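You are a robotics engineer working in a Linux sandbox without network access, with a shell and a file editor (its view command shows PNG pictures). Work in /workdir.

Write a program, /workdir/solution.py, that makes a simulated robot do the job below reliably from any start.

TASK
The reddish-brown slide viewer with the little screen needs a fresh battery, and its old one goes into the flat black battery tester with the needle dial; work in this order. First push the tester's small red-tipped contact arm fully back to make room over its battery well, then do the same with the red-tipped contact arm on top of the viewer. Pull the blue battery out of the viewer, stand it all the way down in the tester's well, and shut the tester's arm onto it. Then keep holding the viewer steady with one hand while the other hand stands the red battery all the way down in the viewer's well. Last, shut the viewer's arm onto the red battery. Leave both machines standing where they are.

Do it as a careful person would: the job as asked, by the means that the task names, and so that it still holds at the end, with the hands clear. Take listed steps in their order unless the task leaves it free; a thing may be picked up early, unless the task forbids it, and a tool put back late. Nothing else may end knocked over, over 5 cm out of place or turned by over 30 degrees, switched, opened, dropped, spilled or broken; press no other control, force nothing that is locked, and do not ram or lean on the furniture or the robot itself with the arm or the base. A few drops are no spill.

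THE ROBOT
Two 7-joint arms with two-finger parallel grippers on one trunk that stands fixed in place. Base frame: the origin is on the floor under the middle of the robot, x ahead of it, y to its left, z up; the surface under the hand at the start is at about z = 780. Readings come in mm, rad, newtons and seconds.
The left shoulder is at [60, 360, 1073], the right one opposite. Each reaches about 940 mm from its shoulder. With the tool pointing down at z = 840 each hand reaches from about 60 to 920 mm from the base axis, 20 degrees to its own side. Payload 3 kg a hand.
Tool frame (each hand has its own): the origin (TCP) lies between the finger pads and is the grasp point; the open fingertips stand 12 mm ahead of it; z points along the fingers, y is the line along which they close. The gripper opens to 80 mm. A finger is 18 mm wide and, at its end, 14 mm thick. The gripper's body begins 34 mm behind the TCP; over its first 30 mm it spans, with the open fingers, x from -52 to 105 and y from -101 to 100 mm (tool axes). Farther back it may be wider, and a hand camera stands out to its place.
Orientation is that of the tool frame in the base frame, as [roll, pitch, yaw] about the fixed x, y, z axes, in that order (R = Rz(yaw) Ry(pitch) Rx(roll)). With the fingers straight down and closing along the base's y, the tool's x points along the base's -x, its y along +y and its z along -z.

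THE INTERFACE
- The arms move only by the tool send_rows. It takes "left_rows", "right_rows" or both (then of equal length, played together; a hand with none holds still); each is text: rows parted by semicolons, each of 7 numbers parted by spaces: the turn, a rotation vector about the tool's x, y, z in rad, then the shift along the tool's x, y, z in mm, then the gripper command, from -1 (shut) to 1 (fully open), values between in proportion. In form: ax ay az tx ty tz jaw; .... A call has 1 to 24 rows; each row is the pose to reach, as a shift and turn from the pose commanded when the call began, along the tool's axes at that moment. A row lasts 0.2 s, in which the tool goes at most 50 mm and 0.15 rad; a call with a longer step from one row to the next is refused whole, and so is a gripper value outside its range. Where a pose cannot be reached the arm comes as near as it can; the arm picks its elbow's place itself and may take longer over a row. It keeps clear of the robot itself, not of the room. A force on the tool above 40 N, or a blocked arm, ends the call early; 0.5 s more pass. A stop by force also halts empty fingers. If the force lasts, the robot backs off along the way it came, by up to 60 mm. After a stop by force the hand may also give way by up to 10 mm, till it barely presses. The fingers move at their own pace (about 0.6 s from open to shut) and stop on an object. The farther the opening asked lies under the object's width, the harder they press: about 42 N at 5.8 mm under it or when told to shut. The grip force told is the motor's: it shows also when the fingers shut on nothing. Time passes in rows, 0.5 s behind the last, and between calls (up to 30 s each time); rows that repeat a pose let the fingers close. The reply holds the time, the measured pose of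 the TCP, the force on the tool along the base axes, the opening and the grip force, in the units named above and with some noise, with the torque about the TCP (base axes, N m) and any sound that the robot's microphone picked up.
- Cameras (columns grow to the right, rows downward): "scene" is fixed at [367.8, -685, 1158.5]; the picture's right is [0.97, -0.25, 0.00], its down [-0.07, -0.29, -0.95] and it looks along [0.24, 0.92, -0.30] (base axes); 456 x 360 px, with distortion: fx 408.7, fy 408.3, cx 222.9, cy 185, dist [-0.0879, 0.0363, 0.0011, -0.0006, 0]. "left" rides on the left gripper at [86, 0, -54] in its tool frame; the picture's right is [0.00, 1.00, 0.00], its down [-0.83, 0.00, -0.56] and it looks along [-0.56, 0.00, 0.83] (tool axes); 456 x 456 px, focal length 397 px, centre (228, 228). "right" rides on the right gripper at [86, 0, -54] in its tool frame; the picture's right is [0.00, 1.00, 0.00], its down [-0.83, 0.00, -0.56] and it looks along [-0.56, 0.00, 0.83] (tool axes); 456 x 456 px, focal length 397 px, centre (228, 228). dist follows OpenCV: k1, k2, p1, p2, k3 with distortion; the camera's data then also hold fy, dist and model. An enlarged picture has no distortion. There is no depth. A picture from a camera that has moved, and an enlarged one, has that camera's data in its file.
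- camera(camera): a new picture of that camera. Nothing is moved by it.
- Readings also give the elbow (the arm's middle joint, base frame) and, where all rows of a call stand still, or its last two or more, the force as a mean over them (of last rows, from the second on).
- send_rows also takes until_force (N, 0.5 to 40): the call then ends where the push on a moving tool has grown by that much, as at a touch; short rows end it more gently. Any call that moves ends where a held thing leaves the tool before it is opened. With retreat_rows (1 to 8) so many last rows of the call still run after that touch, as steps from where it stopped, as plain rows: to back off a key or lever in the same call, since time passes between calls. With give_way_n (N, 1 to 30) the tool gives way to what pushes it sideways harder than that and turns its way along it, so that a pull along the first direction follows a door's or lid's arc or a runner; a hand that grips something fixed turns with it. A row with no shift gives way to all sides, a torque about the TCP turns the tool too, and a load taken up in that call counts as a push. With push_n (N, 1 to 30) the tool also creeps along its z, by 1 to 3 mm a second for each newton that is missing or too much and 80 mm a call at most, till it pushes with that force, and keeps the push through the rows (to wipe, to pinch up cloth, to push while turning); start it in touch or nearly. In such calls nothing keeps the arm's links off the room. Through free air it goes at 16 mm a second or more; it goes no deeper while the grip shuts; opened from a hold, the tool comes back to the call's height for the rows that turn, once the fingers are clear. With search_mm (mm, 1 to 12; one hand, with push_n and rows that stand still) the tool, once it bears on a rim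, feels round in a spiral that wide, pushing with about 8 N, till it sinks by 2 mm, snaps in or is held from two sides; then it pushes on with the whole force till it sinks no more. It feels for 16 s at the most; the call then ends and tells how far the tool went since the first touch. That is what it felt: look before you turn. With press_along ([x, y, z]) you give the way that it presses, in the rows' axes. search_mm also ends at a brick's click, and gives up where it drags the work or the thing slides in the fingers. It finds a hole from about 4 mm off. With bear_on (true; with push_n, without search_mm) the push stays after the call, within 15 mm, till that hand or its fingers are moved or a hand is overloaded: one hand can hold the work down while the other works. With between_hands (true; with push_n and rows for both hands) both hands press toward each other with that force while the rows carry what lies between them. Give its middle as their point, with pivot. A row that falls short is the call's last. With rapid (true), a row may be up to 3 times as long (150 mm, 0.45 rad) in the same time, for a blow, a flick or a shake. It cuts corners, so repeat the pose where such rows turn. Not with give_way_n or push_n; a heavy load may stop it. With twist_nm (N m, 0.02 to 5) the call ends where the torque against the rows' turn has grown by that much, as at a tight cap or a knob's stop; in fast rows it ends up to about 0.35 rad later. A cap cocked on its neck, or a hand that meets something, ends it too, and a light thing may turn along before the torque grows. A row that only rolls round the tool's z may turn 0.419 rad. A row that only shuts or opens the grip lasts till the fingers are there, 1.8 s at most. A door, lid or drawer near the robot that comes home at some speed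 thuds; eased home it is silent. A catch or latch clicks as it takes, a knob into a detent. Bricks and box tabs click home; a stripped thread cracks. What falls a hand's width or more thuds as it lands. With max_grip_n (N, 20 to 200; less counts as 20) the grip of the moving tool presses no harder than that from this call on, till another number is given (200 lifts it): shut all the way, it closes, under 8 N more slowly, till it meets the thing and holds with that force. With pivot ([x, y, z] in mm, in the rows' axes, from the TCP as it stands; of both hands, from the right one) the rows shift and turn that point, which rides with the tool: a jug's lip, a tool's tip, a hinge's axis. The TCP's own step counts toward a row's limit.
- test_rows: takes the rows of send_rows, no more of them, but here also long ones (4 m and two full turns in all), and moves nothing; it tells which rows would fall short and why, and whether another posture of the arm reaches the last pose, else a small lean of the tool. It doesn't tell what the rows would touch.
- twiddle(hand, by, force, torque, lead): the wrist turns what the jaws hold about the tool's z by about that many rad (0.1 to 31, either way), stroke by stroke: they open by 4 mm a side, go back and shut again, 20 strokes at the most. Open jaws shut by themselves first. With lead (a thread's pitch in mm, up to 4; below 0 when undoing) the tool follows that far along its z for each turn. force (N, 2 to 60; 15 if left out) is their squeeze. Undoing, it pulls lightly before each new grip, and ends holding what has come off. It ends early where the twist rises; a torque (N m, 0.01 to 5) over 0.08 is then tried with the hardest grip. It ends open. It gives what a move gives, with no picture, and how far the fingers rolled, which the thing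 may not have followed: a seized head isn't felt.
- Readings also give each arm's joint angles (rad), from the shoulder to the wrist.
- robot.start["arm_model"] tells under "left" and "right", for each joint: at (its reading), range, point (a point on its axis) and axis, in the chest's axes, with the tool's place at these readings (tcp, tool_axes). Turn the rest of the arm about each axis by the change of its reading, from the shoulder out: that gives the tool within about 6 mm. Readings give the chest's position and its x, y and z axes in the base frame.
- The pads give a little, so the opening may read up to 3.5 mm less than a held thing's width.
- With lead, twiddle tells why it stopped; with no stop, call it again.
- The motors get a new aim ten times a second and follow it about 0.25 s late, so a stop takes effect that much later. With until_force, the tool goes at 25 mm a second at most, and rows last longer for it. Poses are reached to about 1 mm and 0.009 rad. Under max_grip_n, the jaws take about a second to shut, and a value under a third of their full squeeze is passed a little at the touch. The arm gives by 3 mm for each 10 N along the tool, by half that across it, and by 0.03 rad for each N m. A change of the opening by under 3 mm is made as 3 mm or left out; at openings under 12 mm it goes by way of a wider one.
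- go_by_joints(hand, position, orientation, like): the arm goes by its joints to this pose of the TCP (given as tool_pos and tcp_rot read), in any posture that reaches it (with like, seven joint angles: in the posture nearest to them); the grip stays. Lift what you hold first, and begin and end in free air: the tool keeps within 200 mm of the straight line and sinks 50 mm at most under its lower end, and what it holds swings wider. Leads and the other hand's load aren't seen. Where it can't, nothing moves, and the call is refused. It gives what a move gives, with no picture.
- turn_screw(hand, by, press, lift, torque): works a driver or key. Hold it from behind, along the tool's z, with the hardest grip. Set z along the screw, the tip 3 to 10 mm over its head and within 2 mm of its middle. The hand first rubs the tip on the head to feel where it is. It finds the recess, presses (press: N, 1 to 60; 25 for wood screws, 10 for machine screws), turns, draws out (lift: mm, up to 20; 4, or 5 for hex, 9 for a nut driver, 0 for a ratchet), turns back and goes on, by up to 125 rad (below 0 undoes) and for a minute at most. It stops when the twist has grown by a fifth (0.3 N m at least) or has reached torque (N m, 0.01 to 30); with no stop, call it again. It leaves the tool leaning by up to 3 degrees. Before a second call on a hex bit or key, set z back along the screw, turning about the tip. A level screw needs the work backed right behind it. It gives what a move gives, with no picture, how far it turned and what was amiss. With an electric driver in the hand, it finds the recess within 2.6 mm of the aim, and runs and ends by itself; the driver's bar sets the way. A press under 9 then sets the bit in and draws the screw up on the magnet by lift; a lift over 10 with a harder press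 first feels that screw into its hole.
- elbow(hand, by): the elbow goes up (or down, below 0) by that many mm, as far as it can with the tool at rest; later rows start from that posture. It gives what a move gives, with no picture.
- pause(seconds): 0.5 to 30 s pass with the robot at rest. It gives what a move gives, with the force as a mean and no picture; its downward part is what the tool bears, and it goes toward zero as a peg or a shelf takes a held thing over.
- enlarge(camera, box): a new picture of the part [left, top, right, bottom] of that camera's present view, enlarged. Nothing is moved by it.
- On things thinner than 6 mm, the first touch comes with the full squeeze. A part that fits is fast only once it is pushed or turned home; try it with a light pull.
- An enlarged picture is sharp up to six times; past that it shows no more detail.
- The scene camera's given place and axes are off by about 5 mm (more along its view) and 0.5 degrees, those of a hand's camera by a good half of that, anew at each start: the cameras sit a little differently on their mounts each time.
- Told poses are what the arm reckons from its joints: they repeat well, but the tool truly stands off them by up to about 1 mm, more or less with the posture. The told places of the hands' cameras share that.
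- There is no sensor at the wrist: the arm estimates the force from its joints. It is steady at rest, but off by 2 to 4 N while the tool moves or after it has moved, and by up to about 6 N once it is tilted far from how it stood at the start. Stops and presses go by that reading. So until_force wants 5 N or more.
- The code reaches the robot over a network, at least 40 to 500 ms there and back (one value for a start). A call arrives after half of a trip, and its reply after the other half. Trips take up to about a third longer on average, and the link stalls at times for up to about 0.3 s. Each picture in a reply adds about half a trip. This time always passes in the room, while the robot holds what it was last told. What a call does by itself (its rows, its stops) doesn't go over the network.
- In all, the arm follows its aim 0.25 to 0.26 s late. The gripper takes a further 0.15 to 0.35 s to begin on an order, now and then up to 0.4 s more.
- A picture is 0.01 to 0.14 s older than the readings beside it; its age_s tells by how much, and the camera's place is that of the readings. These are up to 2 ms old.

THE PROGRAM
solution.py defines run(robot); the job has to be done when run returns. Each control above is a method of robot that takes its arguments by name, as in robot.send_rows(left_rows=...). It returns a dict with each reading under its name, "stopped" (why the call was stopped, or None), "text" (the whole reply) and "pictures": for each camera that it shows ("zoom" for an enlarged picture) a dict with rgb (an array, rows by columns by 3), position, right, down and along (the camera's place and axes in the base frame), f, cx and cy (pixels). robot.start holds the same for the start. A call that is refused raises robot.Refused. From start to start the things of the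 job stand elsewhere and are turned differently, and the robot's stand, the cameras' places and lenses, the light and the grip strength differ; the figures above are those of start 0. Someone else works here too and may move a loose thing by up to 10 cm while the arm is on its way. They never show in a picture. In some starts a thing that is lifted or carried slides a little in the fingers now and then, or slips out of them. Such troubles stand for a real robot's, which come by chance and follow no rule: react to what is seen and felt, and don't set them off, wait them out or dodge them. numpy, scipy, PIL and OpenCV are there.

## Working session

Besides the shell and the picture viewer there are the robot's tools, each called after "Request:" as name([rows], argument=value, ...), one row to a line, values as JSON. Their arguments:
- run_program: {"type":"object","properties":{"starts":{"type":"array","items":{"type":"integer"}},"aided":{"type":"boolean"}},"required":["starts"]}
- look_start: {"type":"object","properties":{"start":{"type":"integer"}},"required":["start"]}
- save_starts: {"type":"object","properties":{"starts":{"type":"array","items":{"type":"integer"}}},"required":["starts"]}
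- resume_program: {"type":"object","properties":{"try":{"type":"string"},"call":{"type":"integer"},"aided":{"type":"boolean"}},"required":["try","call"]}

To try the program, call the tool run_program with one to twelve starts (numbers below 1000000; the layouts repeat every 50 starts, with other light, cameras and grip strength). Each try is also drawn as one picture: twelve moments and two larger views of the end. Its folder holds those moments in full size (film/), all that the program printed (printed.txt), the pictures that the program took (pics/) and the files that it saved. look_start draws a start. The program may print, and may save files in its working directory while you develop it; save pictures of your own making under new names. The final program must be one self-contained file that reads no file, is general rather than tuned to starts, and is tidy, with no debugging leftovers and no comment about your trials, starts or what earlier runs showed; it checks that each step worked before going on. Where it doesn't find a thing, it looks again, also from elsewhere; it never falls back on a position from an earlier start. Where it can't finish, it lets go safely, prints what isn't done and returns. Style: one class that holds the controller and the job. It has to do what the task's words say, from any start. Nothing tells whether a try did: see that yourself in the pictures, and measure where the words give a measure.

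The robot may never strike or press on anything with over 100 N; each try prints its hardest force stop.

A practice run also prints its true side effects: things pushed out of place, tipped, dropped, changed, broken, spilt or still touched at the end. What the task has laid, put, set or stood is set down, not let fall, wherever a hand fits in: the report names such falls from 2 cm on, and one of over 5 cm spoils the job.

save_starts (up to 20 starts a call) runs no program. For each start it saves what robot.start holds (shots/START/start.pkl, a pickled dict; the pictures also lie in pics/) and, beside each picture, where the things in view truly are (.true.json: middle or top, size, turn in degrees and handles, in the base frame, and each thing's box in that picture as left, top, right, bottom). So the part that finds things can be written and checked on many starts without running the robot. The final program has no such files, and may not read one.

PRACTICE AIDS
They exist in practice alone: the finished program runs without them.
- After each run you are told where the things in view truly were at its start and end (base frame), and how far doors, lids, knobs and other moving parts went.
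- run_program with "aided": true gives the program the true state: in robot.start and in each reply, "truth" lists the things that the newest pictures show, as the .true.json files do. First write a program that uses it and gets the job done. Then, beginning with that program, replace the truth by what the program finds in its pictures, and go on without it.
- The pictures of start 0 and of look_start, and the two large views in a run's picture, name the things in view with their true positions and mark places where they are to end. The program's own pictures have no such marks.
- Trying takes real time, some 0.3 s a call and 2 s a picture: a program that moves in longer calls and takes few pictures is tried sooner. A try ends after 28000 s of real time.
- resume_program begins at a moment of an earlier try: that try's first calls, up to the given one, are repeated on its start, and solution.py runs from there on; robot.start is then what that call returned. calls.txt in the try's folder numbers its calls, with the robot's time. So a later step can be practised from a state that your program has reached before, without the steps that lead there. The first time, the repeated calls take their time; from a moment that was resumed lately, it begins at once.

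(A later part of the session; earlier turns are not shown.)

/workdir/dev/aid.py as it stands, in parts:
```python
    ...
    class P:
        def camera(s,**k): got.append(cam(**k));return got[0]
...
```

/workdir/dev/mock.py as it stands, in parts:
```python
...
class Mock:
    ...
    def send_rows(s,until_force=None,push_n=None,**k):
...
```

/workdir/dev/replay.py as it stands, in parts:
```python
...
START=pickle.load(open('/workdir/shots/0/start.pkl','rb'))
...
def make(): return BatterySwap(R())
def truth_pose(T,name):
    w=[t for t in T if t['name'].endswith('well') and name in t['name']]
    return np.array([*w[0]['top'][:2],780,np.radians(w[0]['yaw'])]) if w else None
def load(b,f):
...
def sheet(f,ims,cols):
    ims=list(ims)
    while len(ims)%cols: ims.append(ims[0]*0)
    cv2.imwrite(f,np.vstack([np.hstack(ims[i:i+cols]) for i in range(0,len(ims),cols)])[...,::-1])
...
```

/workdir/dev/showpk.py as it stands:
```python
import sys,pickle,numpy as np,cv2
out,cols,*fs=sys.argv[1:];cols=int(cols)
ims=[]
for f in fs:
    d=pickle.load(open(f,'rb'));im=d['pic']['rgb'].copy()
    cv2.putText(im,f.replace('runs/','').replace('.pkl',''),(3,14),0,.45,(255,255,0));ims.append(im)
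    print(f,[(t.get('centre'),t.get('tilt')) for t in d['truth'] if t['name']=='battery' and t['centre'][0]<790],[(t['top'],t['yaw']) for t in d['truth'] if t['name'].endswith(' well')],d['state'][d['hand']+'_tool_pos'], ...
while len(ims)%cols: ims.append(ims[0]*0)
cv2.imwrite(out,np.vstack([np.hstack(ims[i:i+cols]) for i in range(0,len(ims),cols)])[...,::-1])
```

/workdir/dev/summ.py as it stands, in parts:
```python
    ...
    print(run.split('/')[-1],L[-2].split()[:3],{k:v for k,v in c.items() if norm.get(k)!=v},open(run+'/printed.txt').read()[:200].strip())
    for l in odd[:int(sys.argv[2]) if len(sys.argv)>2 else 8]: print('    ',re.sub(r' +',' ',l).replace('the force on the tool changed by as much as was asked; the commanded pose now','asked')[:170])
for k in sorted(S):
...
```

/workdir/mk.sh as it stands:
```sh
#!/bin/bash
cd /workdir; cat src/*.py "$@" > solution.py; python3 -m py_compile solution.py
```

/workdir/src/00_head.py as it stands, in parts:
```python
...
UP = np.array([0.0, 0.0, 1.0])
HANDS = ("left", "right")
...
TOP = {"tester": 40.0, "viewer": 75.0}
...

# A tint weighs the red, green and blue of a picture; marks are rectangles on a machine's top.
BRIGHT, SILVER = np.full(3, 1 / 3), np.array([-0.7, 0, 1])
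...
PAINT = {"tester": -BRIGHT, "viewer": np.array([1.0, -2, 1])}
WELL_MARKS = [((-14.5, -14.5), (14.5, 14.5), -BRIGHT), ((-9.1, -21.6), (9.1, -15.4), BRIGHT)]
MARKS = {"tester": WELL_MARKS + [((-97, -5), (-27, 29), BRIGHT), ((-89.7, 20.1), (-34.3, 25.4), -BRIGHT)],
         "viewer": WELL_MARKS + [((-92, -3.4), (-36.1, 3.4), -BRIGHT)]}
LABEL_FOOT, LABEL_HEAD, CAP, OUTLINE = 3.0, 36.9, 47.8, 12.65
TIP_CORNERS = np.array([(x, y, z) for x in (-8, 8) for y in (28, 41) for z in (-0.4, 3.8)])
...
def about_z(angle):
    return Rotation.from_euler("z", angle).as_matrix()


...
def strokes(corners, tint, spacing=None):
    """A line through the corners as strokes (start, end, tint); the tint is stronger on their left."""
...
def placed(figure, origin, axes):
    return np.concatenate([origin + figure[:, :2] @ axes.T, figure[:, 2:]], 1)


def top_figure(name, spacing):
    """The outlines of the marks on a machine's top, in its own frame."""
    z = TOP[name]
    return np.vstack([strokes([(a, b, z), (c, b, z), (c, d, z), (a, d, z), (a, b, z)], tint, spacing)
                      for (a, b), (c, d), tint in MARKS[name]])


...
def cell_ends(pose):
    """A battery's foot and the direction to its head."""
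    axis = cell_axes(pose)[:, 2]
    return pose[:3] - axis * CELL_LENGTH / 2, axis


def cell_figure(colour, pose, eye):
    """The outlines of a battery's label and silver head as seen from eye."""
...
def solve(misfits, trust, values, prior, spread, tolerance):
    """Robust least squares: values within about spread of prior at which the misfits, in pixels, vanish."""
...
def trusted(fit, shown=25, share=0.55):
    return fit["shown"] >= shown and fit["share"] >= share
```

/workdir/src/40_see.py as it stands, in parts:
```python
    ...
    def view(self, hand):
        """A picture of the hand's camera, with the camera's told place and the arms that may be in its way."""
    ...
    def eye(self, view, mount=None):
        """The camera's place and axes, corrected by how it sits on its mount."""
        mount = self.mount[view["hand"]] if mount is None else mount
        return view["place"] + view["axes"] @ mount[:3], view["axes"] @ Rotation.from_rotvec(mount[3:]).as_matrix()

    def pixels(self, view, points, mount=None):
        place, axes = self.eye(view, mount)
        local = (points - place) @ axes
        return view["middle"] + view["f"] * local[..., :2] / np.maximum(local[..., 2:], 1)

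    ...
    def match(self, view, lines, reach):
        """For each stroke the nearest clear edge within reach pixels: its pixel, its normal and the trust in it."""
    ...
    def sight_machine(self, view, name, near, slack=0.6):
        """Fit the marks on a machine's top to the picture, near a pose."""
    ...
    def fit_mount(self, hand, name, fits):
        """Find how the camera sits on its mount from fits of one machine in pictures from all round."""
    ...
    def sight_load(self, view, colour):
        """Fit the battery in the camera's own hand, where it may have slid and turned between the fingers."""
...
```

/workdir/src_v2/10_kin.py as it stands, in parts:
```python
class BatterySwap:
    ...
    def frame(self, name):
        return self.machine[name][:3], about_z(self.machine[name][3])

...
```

```bash
cd /workdir && show(){ sed -n "$2" runs/014_start$1/log.txt | sed 's/the force on the tool changed by as much as was asked; the commanded pose now/asked/;s/the commanded pose is now the measured one//;s/(the readings are from after the//' | cut -c1-165 | grep -v "SHORT rise\|sight_in_well.*fit(0\|seek_cell.*fit(0\|STOP hold.*asked\|< hold.*True"; echo; }; show 78 '/> pick red/,/> lower/p' | head -40; show 87 '/> pull/,/< insert right/p' | head -42;  show 72 '/> swing viewer True/,/> pull/p' | head -14
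```

```text
  178  334  93  > pick red viewer
  180  341  94   = pair_up viewer _ -> (way(left c13 lean0.60 g[0.600 0.000]), way(right c6 lean0.66)) 
  191  356  99   = sight_loose #27 red [546.3 5.959 804.9 0.000 0.000] -> fit(58 0.80 [546.9 5.344 805.0 0.000 0.000]) ERR -0.1 -2.7 0.0 tilt 0.0 TRUE 0
  194  361 101   = sight_loose #28 red [546.9 5.344 805.0 0.000 0.000] -> fit(68 0.73 [547.3 4.980 804.5 0.000 0.000]) ERR 0.3 -3.0 -0.5 tilt 0.0 TRUE 0
  197  364 103   = sight_loose #29 red [547.3 4.980 804.5 0.000 0.000] -> fit(66 0.72 [546.8 5.720 803.5 0.000 0.000]) ERR -0.2 -2.3 -1.5 tilt 0.0 TRUE 0
  201  372 105   = grasp left [546.8 5.720 803.5 0.000 0.000] 910.40 -> None w 24.3
  201  372 105  > insert left red viewer
  201  373 105   = pair_up viewer _ -> (way(left c16 lean0.60 g[0.600 0.000]), way(right c6 lean0.60)) 
  201  377 105   > hold way(right c6 lean0.60)
  216  408 112   = pair_up viewer _ -> (way(left c17 lean0.60 g[0.600 0.000]), way(right c5 lean0.59)) 
  221  419 113   > hold way(right c5 lean0.59)
  232  444 119   = pair_up viewer _ -> (way(left c17 lean0.60 g[0.600 0.000]), way(right c5 lean0.65)) 
  238  456 120   > hold way(right c5 lean0.65)
  248  481 126   = pair_up viewer _ -> (way(left c16 lean0.60 g[0.600 0.000]), way(right c7 lean0.60)) 
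  254  492 127   > hold way(right c7 lean0.60)
  265  515 133   > set_down left red
  267  520 135    = sight_load #34 red -> fit(57 0.82 [450.6 -49.5 890.5 2.450 -0.056]) ERR 0.6 -3.5 -0.5 tilt -3.2 TRUE 0
  273  531 136    STOP set_down stopped in row 23 (left hand): asked l short [-0.075 0.535 -4.091] F [3.5, -0.5, 2.5]
  276  538 138    = release left 46.30 911.38 -> None 
  276  538 138  < insert left red viewer -> False 
  276  538 138  > pick red viewer
  276  541 138   = pair_up viewer _ -> (way(left c12 lean0.60 g[0.600 0.000]), way(right c5 lean0.69)) 
  282  549 141   = sight_loose #35 red [451.0 -49.4 805.0 -0.672 0.000] -> fit(58 0.86 [451.0 -48.9 805.2 -0.672 0.000]) ERR 0.0 -2.9 0.2 tilt 0.0 TRUE 0
  285  553 143   = sight_loose #36 red [451.0 -48.9 805.2 -0.672 0.000] -> fit(68 0.81 [450.8 -48.6 804.0 -0.672 0.000]) ERR -0.2 -2.6 -1.0 tilt 0.0 TRUE 0
  288  557 145   = sight_loose #37 red [450.8 -48.6 804.0 -0.672 0.000] -> fit(66 0.75 [450.5 -48.7 803.7 -0.672 0.000]) ERR -0.5 -2.7 -1.3 tilt 0.0 TRUE 0
  291  563 147   = grasp left [450.5 -48.7 803.7 -0.672 0.000] 910.50 -> None w 24.3
  291  563 147  > insert left red viewer
  291  565 147   = pair_up viewer _ -> (way(left c17 lean0.60 g[0.597 0.000]), way(right c5 lean0.61)) 
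  297  575 148   > hold way(right c5 lean0.61)
  303  588 153   > lower left red viewer

   88  162  47  > pull viewer tester
   88  163  47   = pair_up viewer _ -> (way(left c3 lean0.60 g[0.600 3.142]), way(right c9 lean0.86)) 
   91  168  48   > hold way(right c9 lean0.86)
  108  205  57   = sight_machine #18 viewer fit(76 0.88 [636.6 -203.2 779.5 2.901]) ERR 1.6 0.8 -0.5 yaw 0.2
  115  220  61   = grasp left [636.6 -203.2 849.5 0.000 0.000] 955.23 -> None w 24.3
  115  220  61  > insert left blue tester
  120  236  63   > set_down left blue
  124  241  65    = sight_load #19 blue -> fit(59 0.52 [552.8 -19.8 888.0 0.497 0.002]) ERR 0.8 0.2 -2.0 tilt 0.1 TRUE 1
  130  252  66    STOP set_down stopped in row 22 (left hand): asked l short [-0.502 0.004 -3.093] F [-2.4, -1.4, 1.3]
  133  256  68    = release left 46.30 910.60 -> None 
  133  256  68  < insert left blue tester -> False 
  133  256  68  > pick blue tester
  133  257  68   = pair_up tester _ -> (way(right c7 lean0.30 g[0.300 0.000]), way(left c7 lean0.70)) 
  140  268  72   = sight_loose #20 blue [553.1 -19.6 805.0 -1.075 0.000] -> fit(68 0.65 [552.0 -19.9 804.9 -1.075 0.000]) ERR -0.0 0.1 -0.1 tilt 0.0 TRUE 0
  144  272  74   = sight_loose #21 blue [552.0 -19.9 804.9 -1.075 0.000] -> fit(68 0.65 [552.1 -20.0 804.8 -1.075 0.000]) ERR 0.1 -0.0 -0.2 tilt 0.0 TRUE 0
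  146  276  76   = sight_loose #22 blue [552.1 -20.0 804.8 -1.075 0.000] -> fit(68 0.64 [551.8 -20.6 804.5 -1.075 0.000]) ERR -0.2 -0.6 -0.5 tilt 0.0 TRUE 0
  150  282  78   = grasp right [551.8 -20.6 804.5 -1.075 0.000] 910.50 -> None w 24.5
  150  282  78  > insert right blue tester
  152  287  79   > lower right blue tester
  152  287  80    = sight_machine #23 tester fit(155 0.86 [585.7 188.9 779.8 -1.560]) ERR 0.7 -0.1 -0.2 yaw 0.6
  152  288  80    = sight_load #23 blue -> fit(56 0.59 [583.8 190.9 904.4 0.054 0.003]) ERR -0.2 -0.1 -0.6 tilt 0.2 TRUE 1
  156  296  82    = sight_load #24 blue -> fit(58 0.61 [591.6 189.2 846.9 0.046 0.100]) ERR 5.6 0.2 -4.1 tilt 5.7 TRUE 1
  158  302  84    = sight_machine #25 tester fit(151 0.86 [586.0 188.9 779.6 -1.560]) ERR 1.0 -0.1 -0.4 yaw 0.6
  158  302  84    = sight_load #25 blue -> fit(58 0.60 [591.7 188.8 900.4 0.045 0.102]) ERR 5.7 0.8 -4.6 tilt 5.8 TRUE 1
  158  302  84   < lower right blue tester -> False 
  160  305  85   > lower right blue tester
  160  305  86    = sight_machine #26 tester fit(157 0.86 [586.4 188.9 779.4 -1.560]) ERR 1.4 -0.1 -0.6 yaw 0.6
  160  306  86    = sight_load #26 blue -> fit(59 0.59 [585.5 188.9 905.2 0.163 -0.003]) ERR 5.5 0.9 -3.8 tilt -0.2 TRUE 6
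  164  314  88    = sight_load #27 blue -> fit(59 0.58 [586.3 189.3 850.9 0.163 -0.003]) ERR 6.3 1.3 -4.1 tilt -0.2 TRUE 6
  167  319  89    STOP lower stopped in row 7 (right hand): asked l short [0.476 -0.012 -26.2] F [-1.2, 0.5, 0.1]
  169  324  91    = sight_machine #28 tester fit(155 0.86 [585.9 189.5 779.8 -1.560]) ERR 0.9 0.5 -0.2 yaw 0.6
  169  324  91    = sight_load #28 blue -> fit(58 0.57 [585.8 189.0 904.7 0.163 -0.001]) ERR 5.8 1.0 -4.3 tilt -0.1 TRUE 5
  173  332  93    = sight_load #29 blue -> fit(58 0.53 [587.9 189.0 850.7 0.163 -0.003]) ERR 5.9 1.0 -3.3 tilt -0.2 TRUE 5
  180  345  96    = release right 38.00 929.14 -> None 
  180  345  96   < lower right blue tester -> True 
  180  346  97   = sight_machine #30 tester fit(154 0.81 [585.1 189.3 779.9 -1.570]) ERR 1.1 0.3 -0.1 yaw 1.0
  180  346  97   = sight_in_well #30 blue tester -> fit(42 0.62 [584.7 188.6 819.9 0.000 0.000]) ERR 0.7 -0.4 -0.1 tilt 0.0 TRUE 0
  180  346  97  < insert right blue tester -> True 

   69  119  38  > swing viewer True
   69  119  38   = pair_up viewer _ -> (way(left c4 lean1.02), way(right c2 lean0.57)) 
   71  123  39   > hold way(right c2 lean0.57)
   90  162  48   = sight_machine #18 viewer fit(65 0.13 [702.3 -140.8 780.0 1.719]) ERR -9.7 -0.8 0.0 yaw -5.5
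   90  162  48   > find_machines viewer
   91  168  50    = seek_machine #19 viewer -> fit(52 0.90 [712.9 -138.8 778.6 1.822]) ERR 0.9 1.2 -1.4 yaw 0.4
   91  168  50   = pair_up viewer _ -> (way(left c1 lean0.78), way(right c3 lean0.80)) 
   91  168  50   > hold way(right c3 lean0.80)
  101  186  57   = sight_machine #21 viewer fit(35 0.94 [713.2 -138.5 779.8 1.826]) ERR 1.2 1.5 -0.2 yaw 0.6
  107  203  61   = sight_machine #22 viewer fit(54 0.74 [712.7 -138.9 779.7 1.827]) ERR 0.7 1.1 -0.3 yaw 0.7
  107  203  61   = sight_arm #22 viewer -> fit(33 0.88 [693.0 -144.0 874.7 1.742] tell 4.6) deg 99.8 TRUE 100.0
  107  203  61  > pull viewer tester
```

```bash
cd /workdir && head -42 runs/014_start72/log.txt | cut -c1-165 | grep -v "SHORT rise\|sight_in_well.*fit(0\|seek_cell.*fit(0\|STOP hold.*asked\|< hold.*True"; grep -n "" runs/014_start78/calls.txt | sed -n 105,140p | tr '\n' ';'; echo; sed -n 60,72p runs/014_start87/calls.txt | tr '\n' ';'; ls runs/014_start72/*.pkl | sed -n 12,20p; python3 dev/showpk.py /tmp/a.png 3 runs/014_start72/{13,17,18}_*.pkl runs/014_start87/{23,24,26}_*.pkl >/dev/null
```

```text
    0    0   0  > find_machines viewer tester
    0    2   1   = seek_machine #1 viewer -> fit(80 0.28 [847.4 95.3 780.2 -1.560]) ERR 136.4 235.3 0.2 yaw 166.6
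    0    5   1   = seek_machine #1 tester -> fit(49 0.32 [601.7 152.3 779.1 1.595]) ERR 16.7 12.3 -0.9 yaw -178.6
    0    9   2   = seek_machine #2 viewer -> fit(57 0.94 [713.7 -144.2 780.1 1.810]) ERR 2.7 -4.2 0.1 yaw -0.3
    0   10   2   = seek_machine #2 tester -> fit(19 0.63 [819.7 -481.3 780.9 2.964]) ERR 234.7 -621.3 0.9 yaw -100.2
   10   18   3   = overlook right 590 -190 -> True 
   10   20   4   = seek_machine #3 tester -> fit(144 0.12 [784.4 -411.6 780.5 -1.707]) ERR 199.4 -551.6 0.5 yaw -7.8
   15   26   5   = overlook left 590 140 -> True 
   15   30   6   = seek_machine #4 tester -> fit(146 0.93 [584.3 142.2 785.0 -1.567]) ERR -0.7 2.2 5.0 yaw 0.2
   15   30   6  > find_cell red
   15   34   7   = seek_cell #5 red -> fit(45 0.58 [630.8 65.5 805.1 0.000 0.000]) ERR 0.8 2.5 0.1 tilt 0.0 TRUE 0
   15   39   8   = seek_cell #6 red -> fit(35 0.89 [630.5 63.6 805.1 0.000 0.000]) ERR 0.5 0.6 0.1 tilt 0.0 TRUE 0
   15   39   8  > calibrate left
   23   44   9   = face tester 0 (left) -> left 
   25   47  11   = sight_machine #7 tester fit(137 0.90 [586.4 141.4 783.1 -1.569]) ERR 1.4 1.4 3.1 yaw 0.1
   28   51  13   = sight_machine #8 tester fit(158 0.90 [584.5 143.1 782.2 -1.565]) ERR -0.5 3.1 2.2 yaw 0.3
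   32   56  15   = sight_machine #9 tester fit(158 0.91 [584.3 141.1 781.5 -1.563]) ERR -0.7 1.1 1.5 yaw 0.5
   32   56  15   = fit_mount left tester (fit(137 0.90 [586.4 141.4 783.1 -1.569]), fit(158 0.90 [584.5 143.1 782.2 -1.565]), fit(158 0.91 [584.3 141.1 781.5 -1.563]
   32   56  15  > calibrate right
   38   63  17   = face tester 0 (right) -> right 
   39   66  19   = sight_machine #10 tester fit(141 0.92 [583.6 139.7 781.4 -1.576]) ERR -1.4 -0.3 1.4 yaw -0.3
   43   71  21   = sight_machine #11 tester fit(143 0.90 [585.7 139.5 780.8 -1.573]) ERR 0.7 -0.5 0.8 yaw -0.1
   46   75  23   = sight_machine #12 tester fit(160 0.93 [585.0 137.4 780.7 -1.570]) ERR 0.0 -2.6 0.7 yaw 0.1
   46   76  23   = fit_mount right tester (fit(141 0.92 [583.6 139.7 781.4 -1.576]), fit(143 0.90 [585.7 139.5 780.8 -1.573]), fit(160 0.93 [585.0 137.4 780.7 -1.570
   48   78  24  = face viewer 0 -> right 
   48   79  25  = sight_machine #13 viewer fit(59 0.92 [711.9 -141.5 779.6 1.812]) ERR 0.9 -1.5 -0.4 yaw -0.2
   48   79  25  > swing tester True
   48   80  25   = pair_up tester _ -> (way(right c1 lean0.65), way(left c5 lean0.65)) 
   48   80  25   > hold way(left c5 lean0.65)
   62  105  34   = sight_machine #15 tester fit(105 0.81 [584.4 139.7 779.6 -1.571]) ERR -0.6 -0.3 -0.4 yaw -0.0
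   69  119  38   = sight_machine #16 tester fit(121 0.89 [584.6 139.6 779.4 -1.566]) ERR -0.4 -0.4 -0.6 yaw 0.3
   69  119  38   = sight_arm #16 tester -> fit(34 0.82 [605.0 139.6 844.4 1.757] tell 4.4) deg 100.7 TRUE 100.0
   69  119  38  > swing viewer True
   69  119  38   = pair_up viewer _ -> (way(left c4 lean1.02), way(right c2 lean0.57)) 
   71  123  39   > hold way(right c2 lean0.57)
   90  162  48   = sight_machine #18 viewer fit(65 0.13 [702.3 -140.8 780.0 1.719]) ERR -9.7 -0.8 0.0 yaw -5.5
   90  162  48   > find_machines viewer
105:105 201.3 s send_rows;106:106 207.1 s go_by_joints;107:107 207.2 s camera;108:108 208.2 s send_rows;109:109 210.4 s send_rows;110:110 211.8 s send_rows;111:111 214.0 s go_by_joints;112:112 215.9 s send_rows;113:113 221.3 s go_by_joints;114:114 225.3 s go_by_joints;115:115 225.6 s camera;116:116 226.5 s send_rows;117:117 228.7 s send_rows;118:118 230.3 s send_rows;119:119 232.2 s send_rows;120:120 237.8 s go_by_joints;121:121 241.4 s go_by_joints;122:122 241.7 s camera;123:123 242.8 s send_rows;124:124 245.0 s send_rows;125:125 246.4 s send_rows;126:126 248.4 s send_rows;127:127 253.5 s go_by_joints;128:128 257.9 s go_by_joints;129:129 258.1 s camera;130:130 259.3 s send_rows;131:131 261.4 s send_rows;132:132 262.9 s send_rows;133:133 264.8 s send_rows;134:134 266.7 s go_by_joints;135:135 266.9 s camera;136:136 272.9 s send_rows;137:137 274.2 s send_rows;138:138 276.3 s send_rows;139:139 280.7 s send_rows;140:140 281.9 s go_by_joints;
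60 113.0 s send_rows;61 115.1 s send_rows;62 116.8 s send_rows;63 120.4 s go_by_joints;64 123.8 s go_by_joints;65 124.0 s camera;66 129.6 s send_rows;67 130.7 s send_rows;68 132.7 s send_rows;69 134.9 s send_rows;70 137.9 s go_by_joints;71 140.4 s go_by_joints;72 140.6 s camera;runs/014_start72/12_right_calibrate.pkl
runs/014_start72/13_right_survey.pkl
runs/014_start72/14_left_hold.pkl
runs/014_start72/15_right_swing.pkl
runs/014_start72/16_right_check_arm.pkl
runs/014_start72/17_right_hold.pkl
runs/014_start72/18_left_swing.pkl
runs/014_start72/19_left_looks.pkl
runs/014_start72/20_right_hold.pkl
```

View /tmp/a.png

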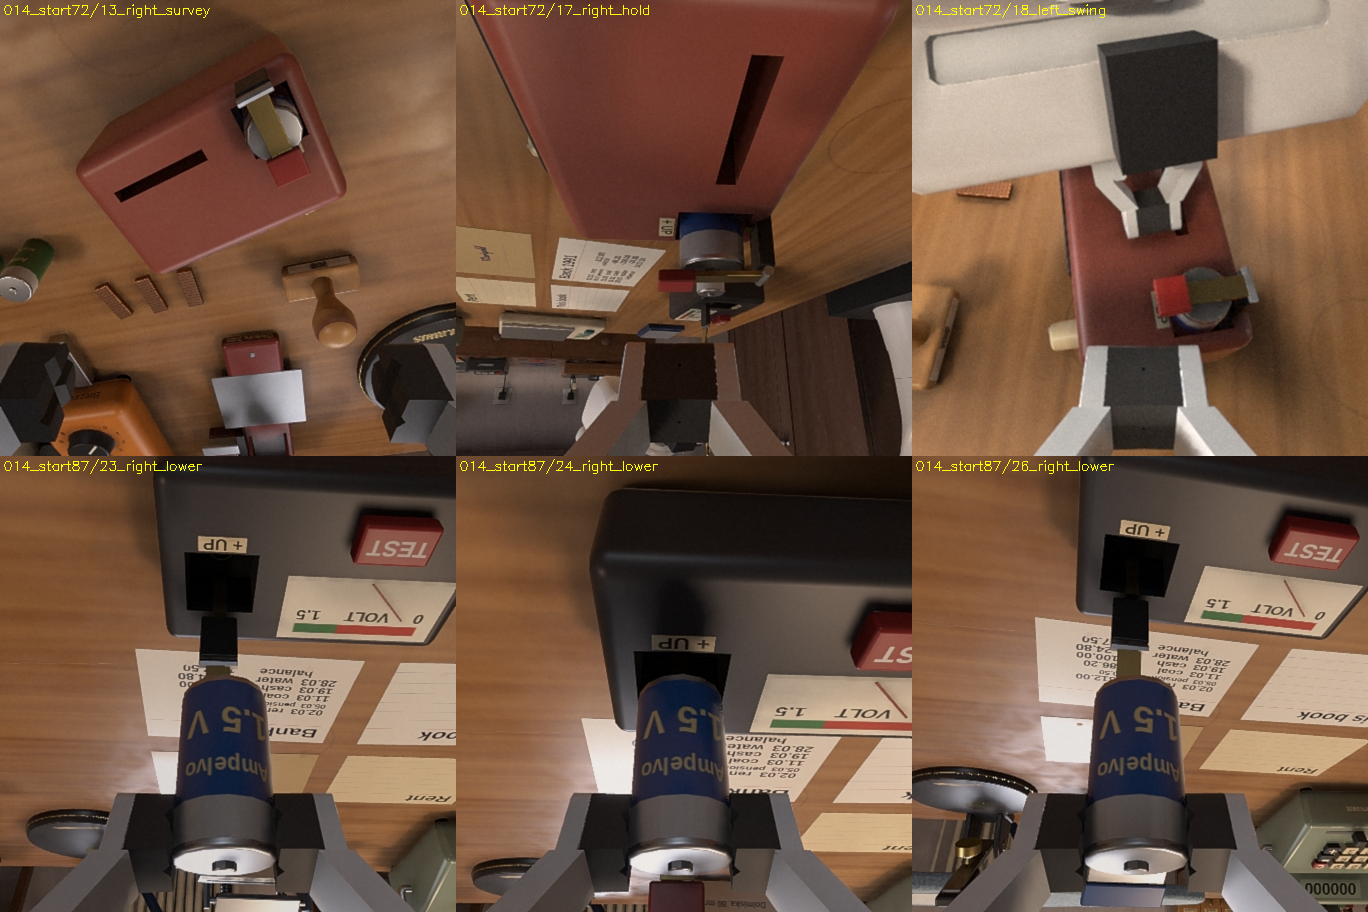

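```bash
cd /workdir && cat > solution.py <<'E'
import numpy as np
from scipy.spatial.transform import Rotation as R
def run(robot):
    S=[robot.start]
    def tool(): return np.array(S[0]['right_tool_pos']),R.from_euler('xyz',S[0]['right_tcp_rot']).as_matrix()
    def rows(pts,**k):
        T=tool()[1]
        S[0]=r=robot.send_rows(right_rows=';'.join('0 0 0 %.3f %.3f %.3f -1'%tuple(np.array(p)@T) for p in pts),**k);return r
    def truth():
        t=robot.camera(camera='right')['truth'];t=t['things'] if isinstance(t,dict) else t
        return [(x['top'],x['yaw']) for x in t if x['name']=='tester well'],[(x['centre'],x['tilt']) for x in t if x['name']=='battery' and x['centre'][1]>150]
    def search(mm=4,n=8):
        t0=S[0]['time_s'];p0=tool()[0];r=rows([(0,0,0)]*2,push_n=n,search_mm=mm,press_along=(-tool()[1][2]).tolist())
        print('  search %.0fs'%(r['time_s']-t0),r['stopped'],np.round(tool()[0]-p0,1),r['right_wrist_force'],truth());print('   ',[l for l in r['text'].split('\n') if not l.startswith(('left','right','chest','time'))][:3])
    print(tool()[0],truth());search();home=tool()[0].copy();zr=S[0]['right_tool_pos'][2]
    z0=robot.start['right_tool_pos'][2]
    for off in [(3,0),(-3,0),(0,3),(2.5,-2.5),(-4,1)]:
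        for i in range(2):
            d=np.r_[0,0,z0+6-tool()[0][2]];rows([d*k/6 for k in range(1,7)])
        d=np.r_[home[:2]+off-tool()[0][:2],0];rows([d,d]);print(off,tool()[0],truth())
        r=rows([(0,0,-2*k) for k in range(1,8)],until_force=5);print('  touch',bool(r['stopped']),tool()[0],truth())
        search()
E
```

```text
(no output)
```

Request:
resume_program(try="014_start85", call=78, aided=true)

```text
start 85: the program ran to its end; ended at 310 s after 43 calls; force stops 1, the hardest at 40 N; side effects: battery blue is still touched; picture: runs/017_start85/film.png
truly, at the start (base frame, mm): tester contact arm middle [577.0, 190.0, 846.0], turned to -0.0 degrees (shut 0.0, open 100.0); viewer contact arm middle [808.0, -116.0, 877.0], turned to 1.8 degrees (shut 0.0, open 100.0); battery middle [815.0, -114.0, 850.0], turned 111.0 degrees; tester well top [585.0, 190.0, 795.0], turned -90.0 degrees; slide viewer middle [784.0, -82.0, 827.0], turned -69.0 degrees; battery middle [527.0, -101.0, 805.0], turned 90.0 degrees; viewer battery well top [815.0, -114.0, 825.0], turned -69.0 degrees; test key middle [560.0, 252.0, 824.0], slid to -0.0 (shut 0.0, open 4.0); battery tester middle [580.0, 230.0, 812.0], turned -90.0 degrees; old statement middle [722.0, 210.0, 780.0], turned -92.0 degrees; viewer switch middle [750.0, -136.0, 816.0], turned to 0.0 degrees (shut 0.0, open 60.0); book plate middle [722.0, 385.0, 780.0], turned -88.0 degrees; rechargeable battery middle [800.0, -290.0, 805.0], turned -71.0 degrees; sorting table middle drawer middle [611.0, -150.0, 683.0], slid to 0.0 (shut 0.0, open 288.0); rechargeable battery middle [800.0, -335.0, 805.0], turned -180.0 degrees; seed envelope middle [850.0, 210.0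, 780.0], turned -89.0 degrees
truly, at the end (base frame, mm): tester contact arm middle [598.0, 187.0, 873.0], turned to 100.0 degrees (shut 0.0, open 100.0); viewer contact arm middle [841.0, -104.0, 903.0], turned to 100.0 degrees (shut 0.0, open 100.0); battery middle [571.0, 189.0, 841.0], turned 85.0 degrees; tester well top [571.0, 187.0, 795.0], turned -92.0 degrees; slide viewer middle [785.0, -81.0, 827.0], turned -69.0 degrees; battery middle [527.0, -101.0, 805.0], turned 90.0 degrees; battery tester middle [567.0, 228.0, 812.0], turned -92.0 degrees; test key middle [548.0, 250.0, 824.0], slid to -0.0 (shut 0.0, open 4.0); old statement middle [722.0, 210.0, 780.0], turned -92.0 degrees; sorting table left drawer middle [611.0, 357.0, 683.0], slid to 0.0 (shut 0.0, open 288.0); book plate middle [722.0, 385.0, 780.0], turned -88.0 degrees; seed envelope middle [850.0, 210.0, 780.0], turned -89.0 degrees; record card middle [850.0, 385.0, 780.0], turned -90.0 degrees; stamp pad middle [550.0, 600.0, 787.0], turned 90.0 degrees; viewer switch middle [751.0, -136.0, 816.0], turned to 0.0 degrees (shut 0.0, open 60.0); sorting table middle drawer middle [611.0, -150.0, 683.0], slid to 0.0 (shut 0.0, open 288.0)
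truly, parts that move: tester contact arm turns from 0 (shut) to 100 (open) degrees: -0 at the start, -0 to 100 on the way, 100 at the end; viewer contact arm turns from 0 (shut) to 100 (open) degrees: 1.8 at the start, 1.5 to 100 on the way, 100 at the end; test key slides from 0 (shut) to 4 (open) mm: -0 at the start, -0 to -0 on the way, -0 at the end; viewer switch turns from 0 (shut) to 60 (open) degrees: 0 at the start, 0 to 0 on the way, 0 at the end; sorting table middle drawer slides from 0 (shut) to 288 (open) mm: 0 at the start, 0 to 0 on the way, 0 at the end; sorting table left drawer slides from 0 (shut) to 288 (open) mm: 0 at the start, 0 to 0 on the way, 0 at the end; desk stapler lever turns from 0 (shut) to 36 (open) degrees: -0 at the start, -0 to -0 on the way, -0 at the end; seal press lever turns from 0 (shut) to 36 (open) degrees: -0 at the start, -0 to -0 on the way, -0 at the end
92.0)], [([579.0, 191.0, 841.0], 18)])
    ['the right tool went since the first touch: [0.4, 0.1, -5.4]', 'stops so far: 1, the hardest at 40 N']
(3, 0) [585.6 190.3 870.7] ([([577.0, 190.0, 795.0], -91.0)], [([581.0, 190.0, 852.0], 18)])
  touch True [585.8 190.  859.3] ([([579.0, 189.0, 795.0], -90.0)], [([582.0, 190.0, 841.0], 18)])
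  search 18s None [ 0.5  1.2 -0.3] [1.3, -2.7, 7.8] ([([580.0, 190.0, 795.0], -90.0)], [([582.0, 192.0, 841.0], 19)])
    ['the right tool went since the first touch: [0.3, 1.1, -0.2]', 'stops so far: 1, the hardest at 40 N']
(-3, 0) [580.2 191.6 870.4] ([([579.0, 190.0, 795.0], -91.0)], [([576.0, 192.0, 852.0], 20)])
  touch True [581.  191.7 860.3] ([([579.0, 190.0, 795.0], -91.0)], [([577.0, 192.0, 842.0], 20)])
  search 18s None [ 0.1 -0.9 -1.9] [1.6, -2.4, 7.5] ([([575.0, 190.0, 795.0], -90.0)], [([576.0, 191.0, 840.0], 23)])
    ['the right tool went since the first touch: [-0.1, -0.5, -2.1]', 'stops so far: 1, the hardest at 40 N']
(0, 3) [583.5 193.7 871.3] ([([575.0, 190.0, 795.0], -90.0)], [([578.0, 194.0, 853.0], 23)])
  touch True [583.6 193.1 863.3] ([([576.0, 190.0, 795.0], -89.0)], [([578.0, 193.0, 845.0], 23)])
  search 4s stopped in row 2 (right hand): it sank and bears again, or is held from two sides; the commanded pose is now the measured one [-0.7  0.5 -4.9] [-0.9, -0.4, 0.2] ([([577.0, 192.0, 795.0], -89.0)], [([578.0, 194.0, 841.0], 24)])
    ['the right tool went since the first touch: [-0.8, 0.4, -5.0]', 'stops so far: 1, the hardest at 40 N', 'stopped in row 2 (right hand): it sank and bears again, or is held from two sides; the commanded pose is now the measured one']
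(2.5, -2.5) [585.4 188.2 870.4] ([([577.0, 192.0, 795.0], -89.0)], [([580.0, 188.0, 853.0], 24)])
  touch True [584.9 188.4 862.8] ([([578.0, 191.0, 795.0], -88.0)], [([580.0, 188.0, 845.0], 24)])
  search 18s None [ 0.4  1.1 -4.7] [0.4, -2.3, 6.1] ([([579.0, 188.0, 795.0], -89.0)], [([580.0, 189.0, 841.0], 24)])
    ['the right tool went since the first touch: [-0.1, 0.9, -0.1]', 'stops so far: 1, the hardest at 40 N']
(-4, 1) [579.4 191.8 870.1] ([([578.0, 188.0, 795.0], -89.0)], [([574.0, 192.0, 853.0], 24)])
  touch True [579.3 191.3 862.8] ([([578.0, 188.0, 795.0], -89.0)], [([574.0, 191.0, 845.0], 24)])
  search 18s None [-1.8 -3.1 -4.7] [1.3, -2.2, 8.3] ([([571.0, 187.0, 795.0], -92.0)], [([571.0, 188.0, 841.0], 26)])
    ['the right tool went since the first touch: [-2.2, -3.1, -4.7]', 'stops so far: 1, the hardest at 40 N']
```

```bash
cd /workdir && ./mk.sh && cat >> dev/replay.py <<'E'
def load2(b,f):
    d=pickle.load(open(f,'rb'));b.state=dict(START,**d['state'])
    for k,v in d['me'].items(): setattr(b,k,v)
    b.robot.camera=lambda camera:dict(pictures={camera:d['pic']})
    return d,b.view(d['hand'])
def crop(b,view,figs,centre,half=70,s=4):
    c=np.rint(b.pixels(view,centre[None])[0]).astype(int);M=np.array([[s,0,-(c[0]-half-.5)*s-.5],[0,s,-(c[1]-half-.5)*s-.5]],float)
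    im=cv2.warpAffine((255*(view['rgb']/255)**.6).astype('u1'),M,(2*half*s,2*half*s),flags=cv2.INTER_CUBIC)
    for lines,col in figs:
        for p in b.pixels(view,lines[:,:2].mean(1))@M[:,:2].T+M[:,2]: cv2.circle(im,(int(round(p[0]*16)),int(round(p[1]*16))),22,col,-1,cv2.LINE_AA,4)
    return im
E
cat > dev/t_low.py <<'E'
from replay import *
b=make();ims=[]
for f in sys.argv[1:]:
    f=glob.glob('/workdir/runs/014_start%s/%s_*.pkl'%tuple(f.split(':')))[0]
    d,v=load2(b,f);name='viewer' if b.loaded['tester'] else 'tester';col='red' if name=='viewer' else 'blue'
    fit=b.sight_load(v,col);o,A=b.frame(name)
    ims.append(crop(b,v,[(placed(top_figure(name,3),o,A),(0,255,0)),(cell_figure(col,fit['pose'],b.eye(v)[0]),(255,255,0))],cell_ends(fit['pose'])[0]+8*UP,115,2))
sheet('/tmp/a.png',ims,3)
E
cd dev && OMP_NUM_THREADS=1 python3 t_low.py 85:21 74:25 74:26 77:26 55:29 70:34; ls ../runs/014_start74/2[3-7]* ../runs/014_start55/2[89]*
```

```text
../runs/014_start55/28_left_lower.pkl
../runs/014_start55/29_left_lower.pkl
../runs/014_start74/23_right_lower.pkl
../runs/014_start74/24_right_lower.pkl
../runs/014_start74/25_right_lower.pkl
../runs/014_start74/26_right_lower.pkl
../runs/014_start74/27_right_lower.pkl
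```

View /tmp/a.png

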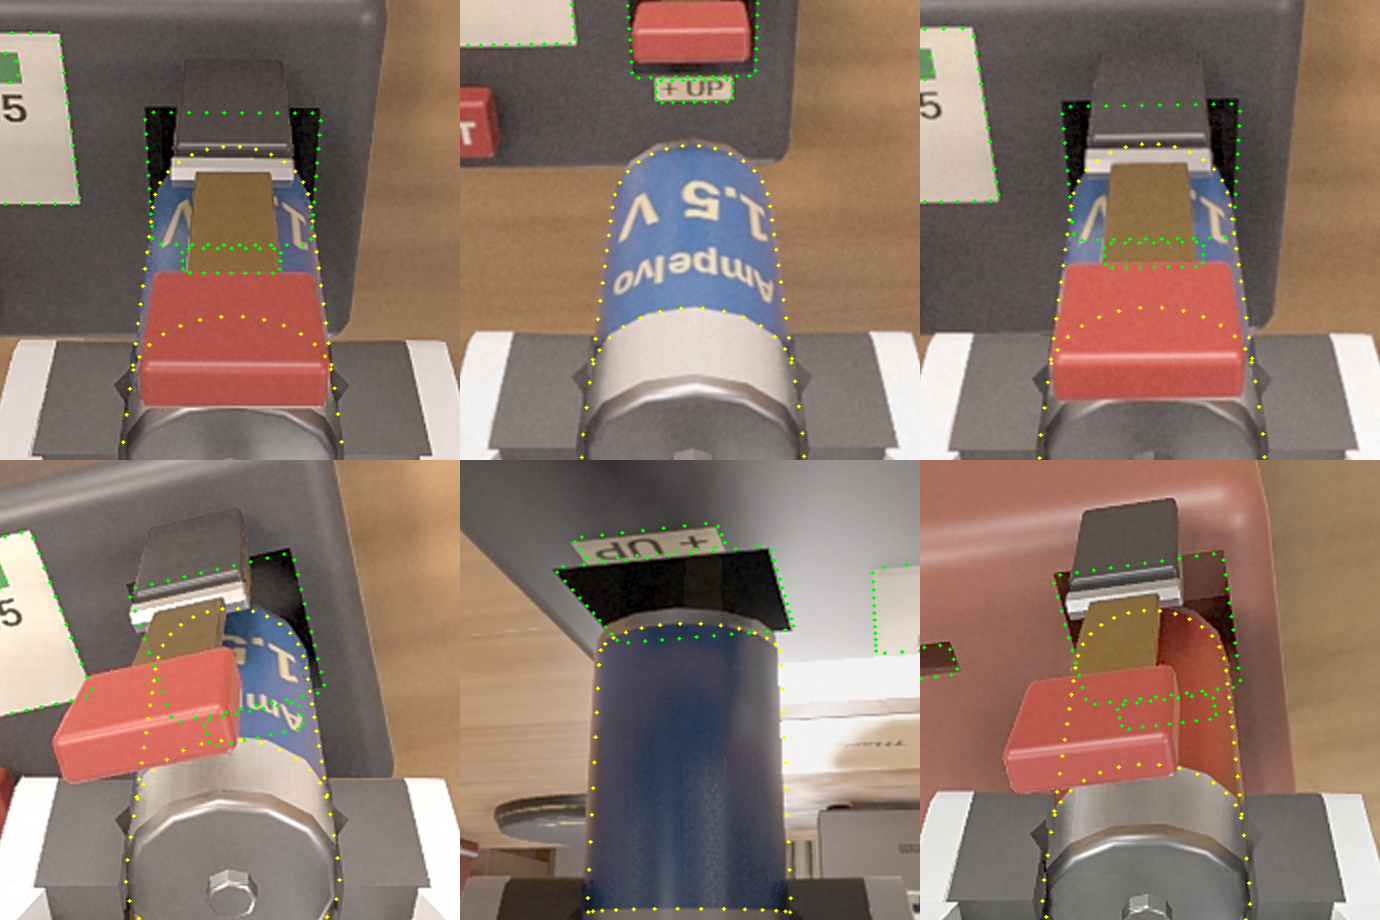

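```bash
cd /workdir/dev && cat > t_marks.py <<'E'
from replay import *
from scipy.optimize import least_squares
from scipy.sparse import lil_matrix
b=make();name=sys.argv[1];D=[]
for f in sorted(glob.glob('/workdir/runs/01[34]*/*.pkl')):
    if not re.search('lower|swing|check_arm|pull|insert|survey|hold',f): continue
    d,v=load2(b,f)
    if name not in b.machine: continue
    way=b.eye(v)[0]-b.machine[name][:3]-TOP[name]*UP
    if way[2]<.45*np.linalg.norm(way) or np.linalg.norm(way)>330 or truth_pose(d['truth'],name) is None: continue
    fit=b.sight_machine(v,name,b.machine[name])
    if not trusted(fit,40,.7): continue
    fine=top_figure(name,3);m=fit['mask'];p=fit['pose']
    tg,lf,tr,_=b.match(v,placed(fine,p[:3],about_z(p[3]))[m],3)
    eye,ax=b.eye(v);D.append(dict(idx=np.flatnonzero(m),tg=tg,lf=lf,tr=tr,p=p,eye=eye,ax=ax,f=v['f'],mid=v['middle'],true=truth_pose(d['truth'],name),file=f))
pickle.dump(D,open(f'/tmp/marks_{name}.pkl','wb'));print(len(D))
E
cat > t_marks2.py <<'E'
from replay import *
from scipy.optimize import least_squares
name=sys.argv[1];D=pickle.load(open(f'/tmp/marks_{name}.pkl','rb'))
mids=top_figure(name,3)[:,:2].mean(1);rect=[];edge=[]
for k,((a,bb),(c,d),t) in enumerate(MARKS[name]):
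    for e,L in enumerate((c-a,d-bb,c-a,d-bb)): n=int(np.ceil(L/3));rect+=[k]*n;edge+=[e]*n
rect,edge=np.array(rect),np.array(edge);K=len(MARKS[name]);out=np.array([(0,-1,0),(1,0,0),(0,1,0),(-1,0,0)],float)
def mis(d,p,g):
    i=d['idx'];P=mids[i]+out[edge[i]]*g[rect[i]*5+edge[i]][:,None]+np.outer(g[rect[i]*5+4],UP)
    L=(p[:3]+P@about_z(p[3]).T-d['eye'])@d['ax'];return ((d['mid']+d['f']*L[:,:2]/L[:,2:]-d['tg'])*d['lf']).sum(1)+g[5*K+rect[i]]
g=np.zeros(6*K);P=[d['p'].copy() for d in D]
for it in range(6):
    H=np.eye(6*K)*.5;r=-.5*g
    for w in(np.eye(6*K)[0]-np.eye(6*K)[2],np.eye(6*K)[1]-np.eye(6*K)[3],np.eye(6*K)[4]): H+=1e5*np.outer(w,w);r-=1e5*w*(w@g)
    keep=[]
    for d,p in zip(D,P):
        m=mis(d,p,g);w=d['tr']/(1+(m/.7)**2)**2
        Jp=np.stack([(mis(d,p+1e-4*e,g)-m)*1e4 for e in np.eye(4)],1);Jg=np.stack([(mis(d,p,g+1e-4*e)-m)*1e4 for e in np.eye(6*K)],1)
        A=Jp.T@(w[:,None]*Jp)+np.diag([1e-3,1e-3,1,1e-3]);a=-Jp.T@(w*m)-np.array([0,0,p[2]-780,0]);B=Jp.T@(w[:,None]*Jg)
        H+=Jg.T@(w[:,None]*Jg)-B.T@np.linalg.solve(A,B);r+=-Jg.T@(w*m)-B.T@np.linalg.solve(A,a);keep.append((A,a,B))
    dg=np.linalg.solve(H,r);g+=dg
    for p,(A,a,B) in zip(P,keep): p+=np.linalg.solve(A,a-B@dg)
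np.set_printoptions(precision=2,suppress=True)
print(name,'out -Y +X +Y -X, z');print(g[:5*K].reshape(K,5),'px bias',g[5*K:]);print('sd',np.sqrt(np.diag(np.linalg.inv(H))).max())
for lab,Q in(('old',[d['p'] for d in D]),('new',P)):
    E=np.array([(p-d['true'])[:3]@about_z(p[3]) for p,d in zip(Q,D)]);V=np.array([(d['eye']-p[:3])@about_z(p[3]) for p,d in zip(Q,D)]);V=V[:,:2]/(V[:,2:]-TOP[name])
    c=np.linalg.lstsq(np.c_[np.ones(len(V)),V],E,rcond=None)[0];print(lab,'err',E.mean(0),E.std(0),'const/slope\n',c)
E
export OMP_NUM_THREADS=1; python3 t_marks.py tester & python3 t_marks.py viewer; wait; python3 t_marks2.py tester; python3 t_marks2.py viewer
```

```text
132
148
tester out -Y +X +Y -X, z
[[ 0.22 -0.15  0.22 -0.15 -0.  ]
 [-0.59 -0.17  0.39 -0.17  0.29]
 [ 0.55  0.06 -0.77 -0.46  0.27]
 [ 0.8   0.62 -0.49 -0.11  0.3 ]] px bias [ 0.02 -0.34 -0.34  0.2 ]
sd 0.14154463170564177
old err [-0.19 -0.47 -0.19] [0.77 0.95 0.38] const/slope
 [[-0.23 -0.29 -0.24]
 [-0.21  0.11 -0.08]
 [ 0.21 -1.05  0.32]]
new err [-0.28 -0.16 -0.03] [0.75 0.87 0.34] const/slope
 [[-0.3  -0.12 -0.02]
 [ 0.11  0.09  0.01]
 [ 0.16 -0.21 -0.08]]
viewer out -Y +X +Y -X, z
[[-0.17 -0.2  -0.17 -0.2  -0.  ]
 [-0.24 -0.17  0.15 -0.19  0.45]
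 [ 0.03  0.3   0.1  -2.26 -0.01]] px bias [ 0.03 -0.27  0.3 ]
sd 0.1680910870062225
old err [-0.35  0.28 -0.36] [0.84 0.99 0.32] const/slope
 [[-0.31  0.19 -0.31]
 [-0.12  0.14 -0.04]
 [ 0.27 -0.59  0.3 ]]
new err [-0.28  0.11 -0.04] [0.79 0.9  0.27] const/slope
 [[-0.27  0.1  -0.01]
 [ 0.15  0.2  -0.08]
 [ 0.22  0.07  0.15]]
```

```bash
cd /workdir && python3 - <<'E'
import re
p='src/00_head.py';s=open(p).read()
old=s[s.index('WELL_MARKS = '):s.index('LABEL_FOOT, ')]
new='''WELL_MARKS = [((-14.5, -14.5), (14.5, 14.5), 0, -BRIGHT), ((-9.1, -21.3), (9.1, -15), 0.35, BRIGHT)]
MARKS = {"tester": WELL_MARKS + [((-96.7, -5.7), (-26.8, 28.4), 0.3, BRIGHT),
                                 ((-89.5, 19.4), (-33.8, 24.8), 0.3, -BRIGHT)],
         "viewer": WELL_MARKS + [((-91, -3.3), (-35.9, 3.3), 0, -BRIGHT)]}
'''
s=s.replace(old,new)
s=s.replace('''    z = TOP[name]
    return np.vstack([strokes([(a, b, z), (c, b, z), (c, d, z), (a, d, z), (a, b, z)], tint, spacing)
                      for (a, b), (c, d), tint in MARKS[name]])''','''    return np.vstack([strokes([(a, b, z), (c, b, z), (c, d, z), (a, d, z), (a, b, z)] + TOP[name] * UP, tint, spacing)
                      for (a, b), (c, d), z, tint in MARKS[name]])''')
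s=s.replace("marks are rectangles on a machine's top.","marks are rectangles a little above a machine's top.")
open(p,'w').write(s)
E
./mk.sh; cd dev; cat > t_recal.py <<'E'
# redo the camera calibration of saved runs with the present code
from replay import *
b=make();out={};np.set_printoptions(precision=2,suppress=True)
for run in sorted(glob.glob('/workdir/runs/01[34]*')):
    M={h:np.zeros(6) for h in HANDS};pos=[]
    for h in HANDS:
        fits=[]
        for f in sorted(glob.glob(f'{run}/*_{h}_calibrate.pkl'))[-3:]:
            d,v=load2(b,f);b.mount={h:np.zeros(6) for h in HANDS};fits.append(b.sight_machine(v,'tester',b.machine['tester'],4))
        b.fit_mount(h,'tester',fits);M[h]=b.mount[h];pos.append((b.machine['tester']-truth_pose(d['truth'],'tester'))[:2])
    old=pickle.load(open(sorted(glob.glob(run+'/*.pkl'))[-1],'rb'))['me']['mount'];out[run]=M;k=[1,1,1,1e3,1e3,1e3]
    print(run[-8:],*[(M[h]*k,(M[h]-old[h])*k) for h in HANDS[1:]],*pos)
A=np.array([m*k for M in out.values() for m in M.values()]);print(A.mean(0),A.std(0))
pickle.dump(out,open('/tmp/mounts.pkl','wb'))
E
OMP_NUM_THREADS=1 python3 t_recal.py | sed 's/array//g'
```

```text
3_start0 (([ 0.46, -2.89,  0.68,  3.5 , -0.9 , -0.67]), ([ 0.06, -0.14,  0.08, -1.28, -0.25, -0.25])) [-1.27  0.22] [-0.57  0.56]
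3_start1 (([-1.43, -0.94,  4.96, -0.9 ,  1.64,  1.45]), ([ 0.12, -0.14, -0.  , -1.33, -0.5 , -0.32])) [ 0.18 -0.97] [-0.39  0.03]
_start10 (([ 0.41, -0.89,  2.63, -3.06,  3.73,  1.89]), ([ 0.26, -0.05, -0.04, -0.95, -1.08, -0.79])) [0.55 1.08] [-0.47  0.02]
3_start2 (([ 0.84,  0.45, -2.36,  2.92,  1.71,  0.53]), ([ 0.32, -0.12, -0.03, -1.2 , -1.22, -1.03])) [-2.29 -0.35] [-1.3   0.16]
start112 (([ 1.54, -1.44, -3.39, -0.84,  2.17,  0.52]), ([ 0.12,  0.2 ,  0.09,  0.3 , -0.43, -0.67])) [-1.77  0.87] [ 0.74 -0.13]
_start55 (([1.09, 0.18, 2.15, 0.95, 4.73, 2.69]), ([ 0.19, -0.09,  0.02, -1.05, -0.79, -0.61])) [-0.6  -1.11] [-0.15 -0.59]
_start68 (([-1.79, -0.31, 10.99,  4.96, -0.57,  0.28]), ([ 0.21, -0.09,  0.05, -1.08, -0.86, -0.73])) [0.12 0.04] [-1.03  0.72]
_start69 (([-4.85, -0.94, -3.68,  4.17,  1.48,  3.39]), ([ 0.12, -0.18,  0.02, -1.44, -0.48, -0.18])) [-0.49 -0.  ] [-0.03  0.13]
_start70 (([ 1.37,  1.1 , -0.42,  0.29, -0.91, -0.93]), ([ 0.21, -0.07,  0.06, -0.91, -0.89, -0.55])) [-1.67 -0.2 ] [-0.29  0.1 ]
_start72 (([ 0.51, -0.7 ,  0.74,  0.93,  2.8 ,  1.75]), ([ 0.24, -0.05,  0.04, -0.86, -1.01, -0.55])) [0.23 1.75] [-0.08 -1.1 ]
_start74 (([-0.24, -1.47,  2.02, -4.51, -0.35,  0.03]), ([ 0.15,  0.01,  0.04, -0.51, -0.61, -0.41])) [-1.61 -0.1 ] [-0.43 -0.28]
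_start77 (([-0.65, -0.07, -1.38,  0.5 , -0.63,  0.38]), ([ 0.3 , -0.1 ,  0.05, -1.13, -1.24, -0.76])) [-0.65  2.  ] [-0.28 -0.14]
_start78 (([-1.14, -2.32, -0.89, -0.54, -0.77, -0.31]), ([ 0.21, -0.13,  0.05, -1.28, -0.78, -0.8 ])) [-1.13 -1.46] [-0.48  0.97]
_start85 (([-0.26, -2.74, -0.27, -0.68, -1.18, -0.52]), ([ 0.1 , -0.02,  0.03, -0.7 , -0.46, -0.12])) [0.88 0.28] [-0.75  0.01]
_start87 (([ 0.5 ,  0.78,  1.26,  1.84, -0.27, -0.34]), ([-0.16, -0.06, -0.15, -1.  ,  0.55,  0.57])) [0.53 1.12] [-0.34  0.53]
_start89 (([-1.65, -1.46,  5.37,  0.07,  0.66,  0.87]), ([ 0.1 , -0.13,  0.01, -1.26, -0.43, -0.22])) [0.51 0.59] [-0.78  0.61]
[ 0.05 -0.35  1.02  0.19  0.98  0.69] [1.73 1.29 3.11 2.57 2.21 1.43]
```

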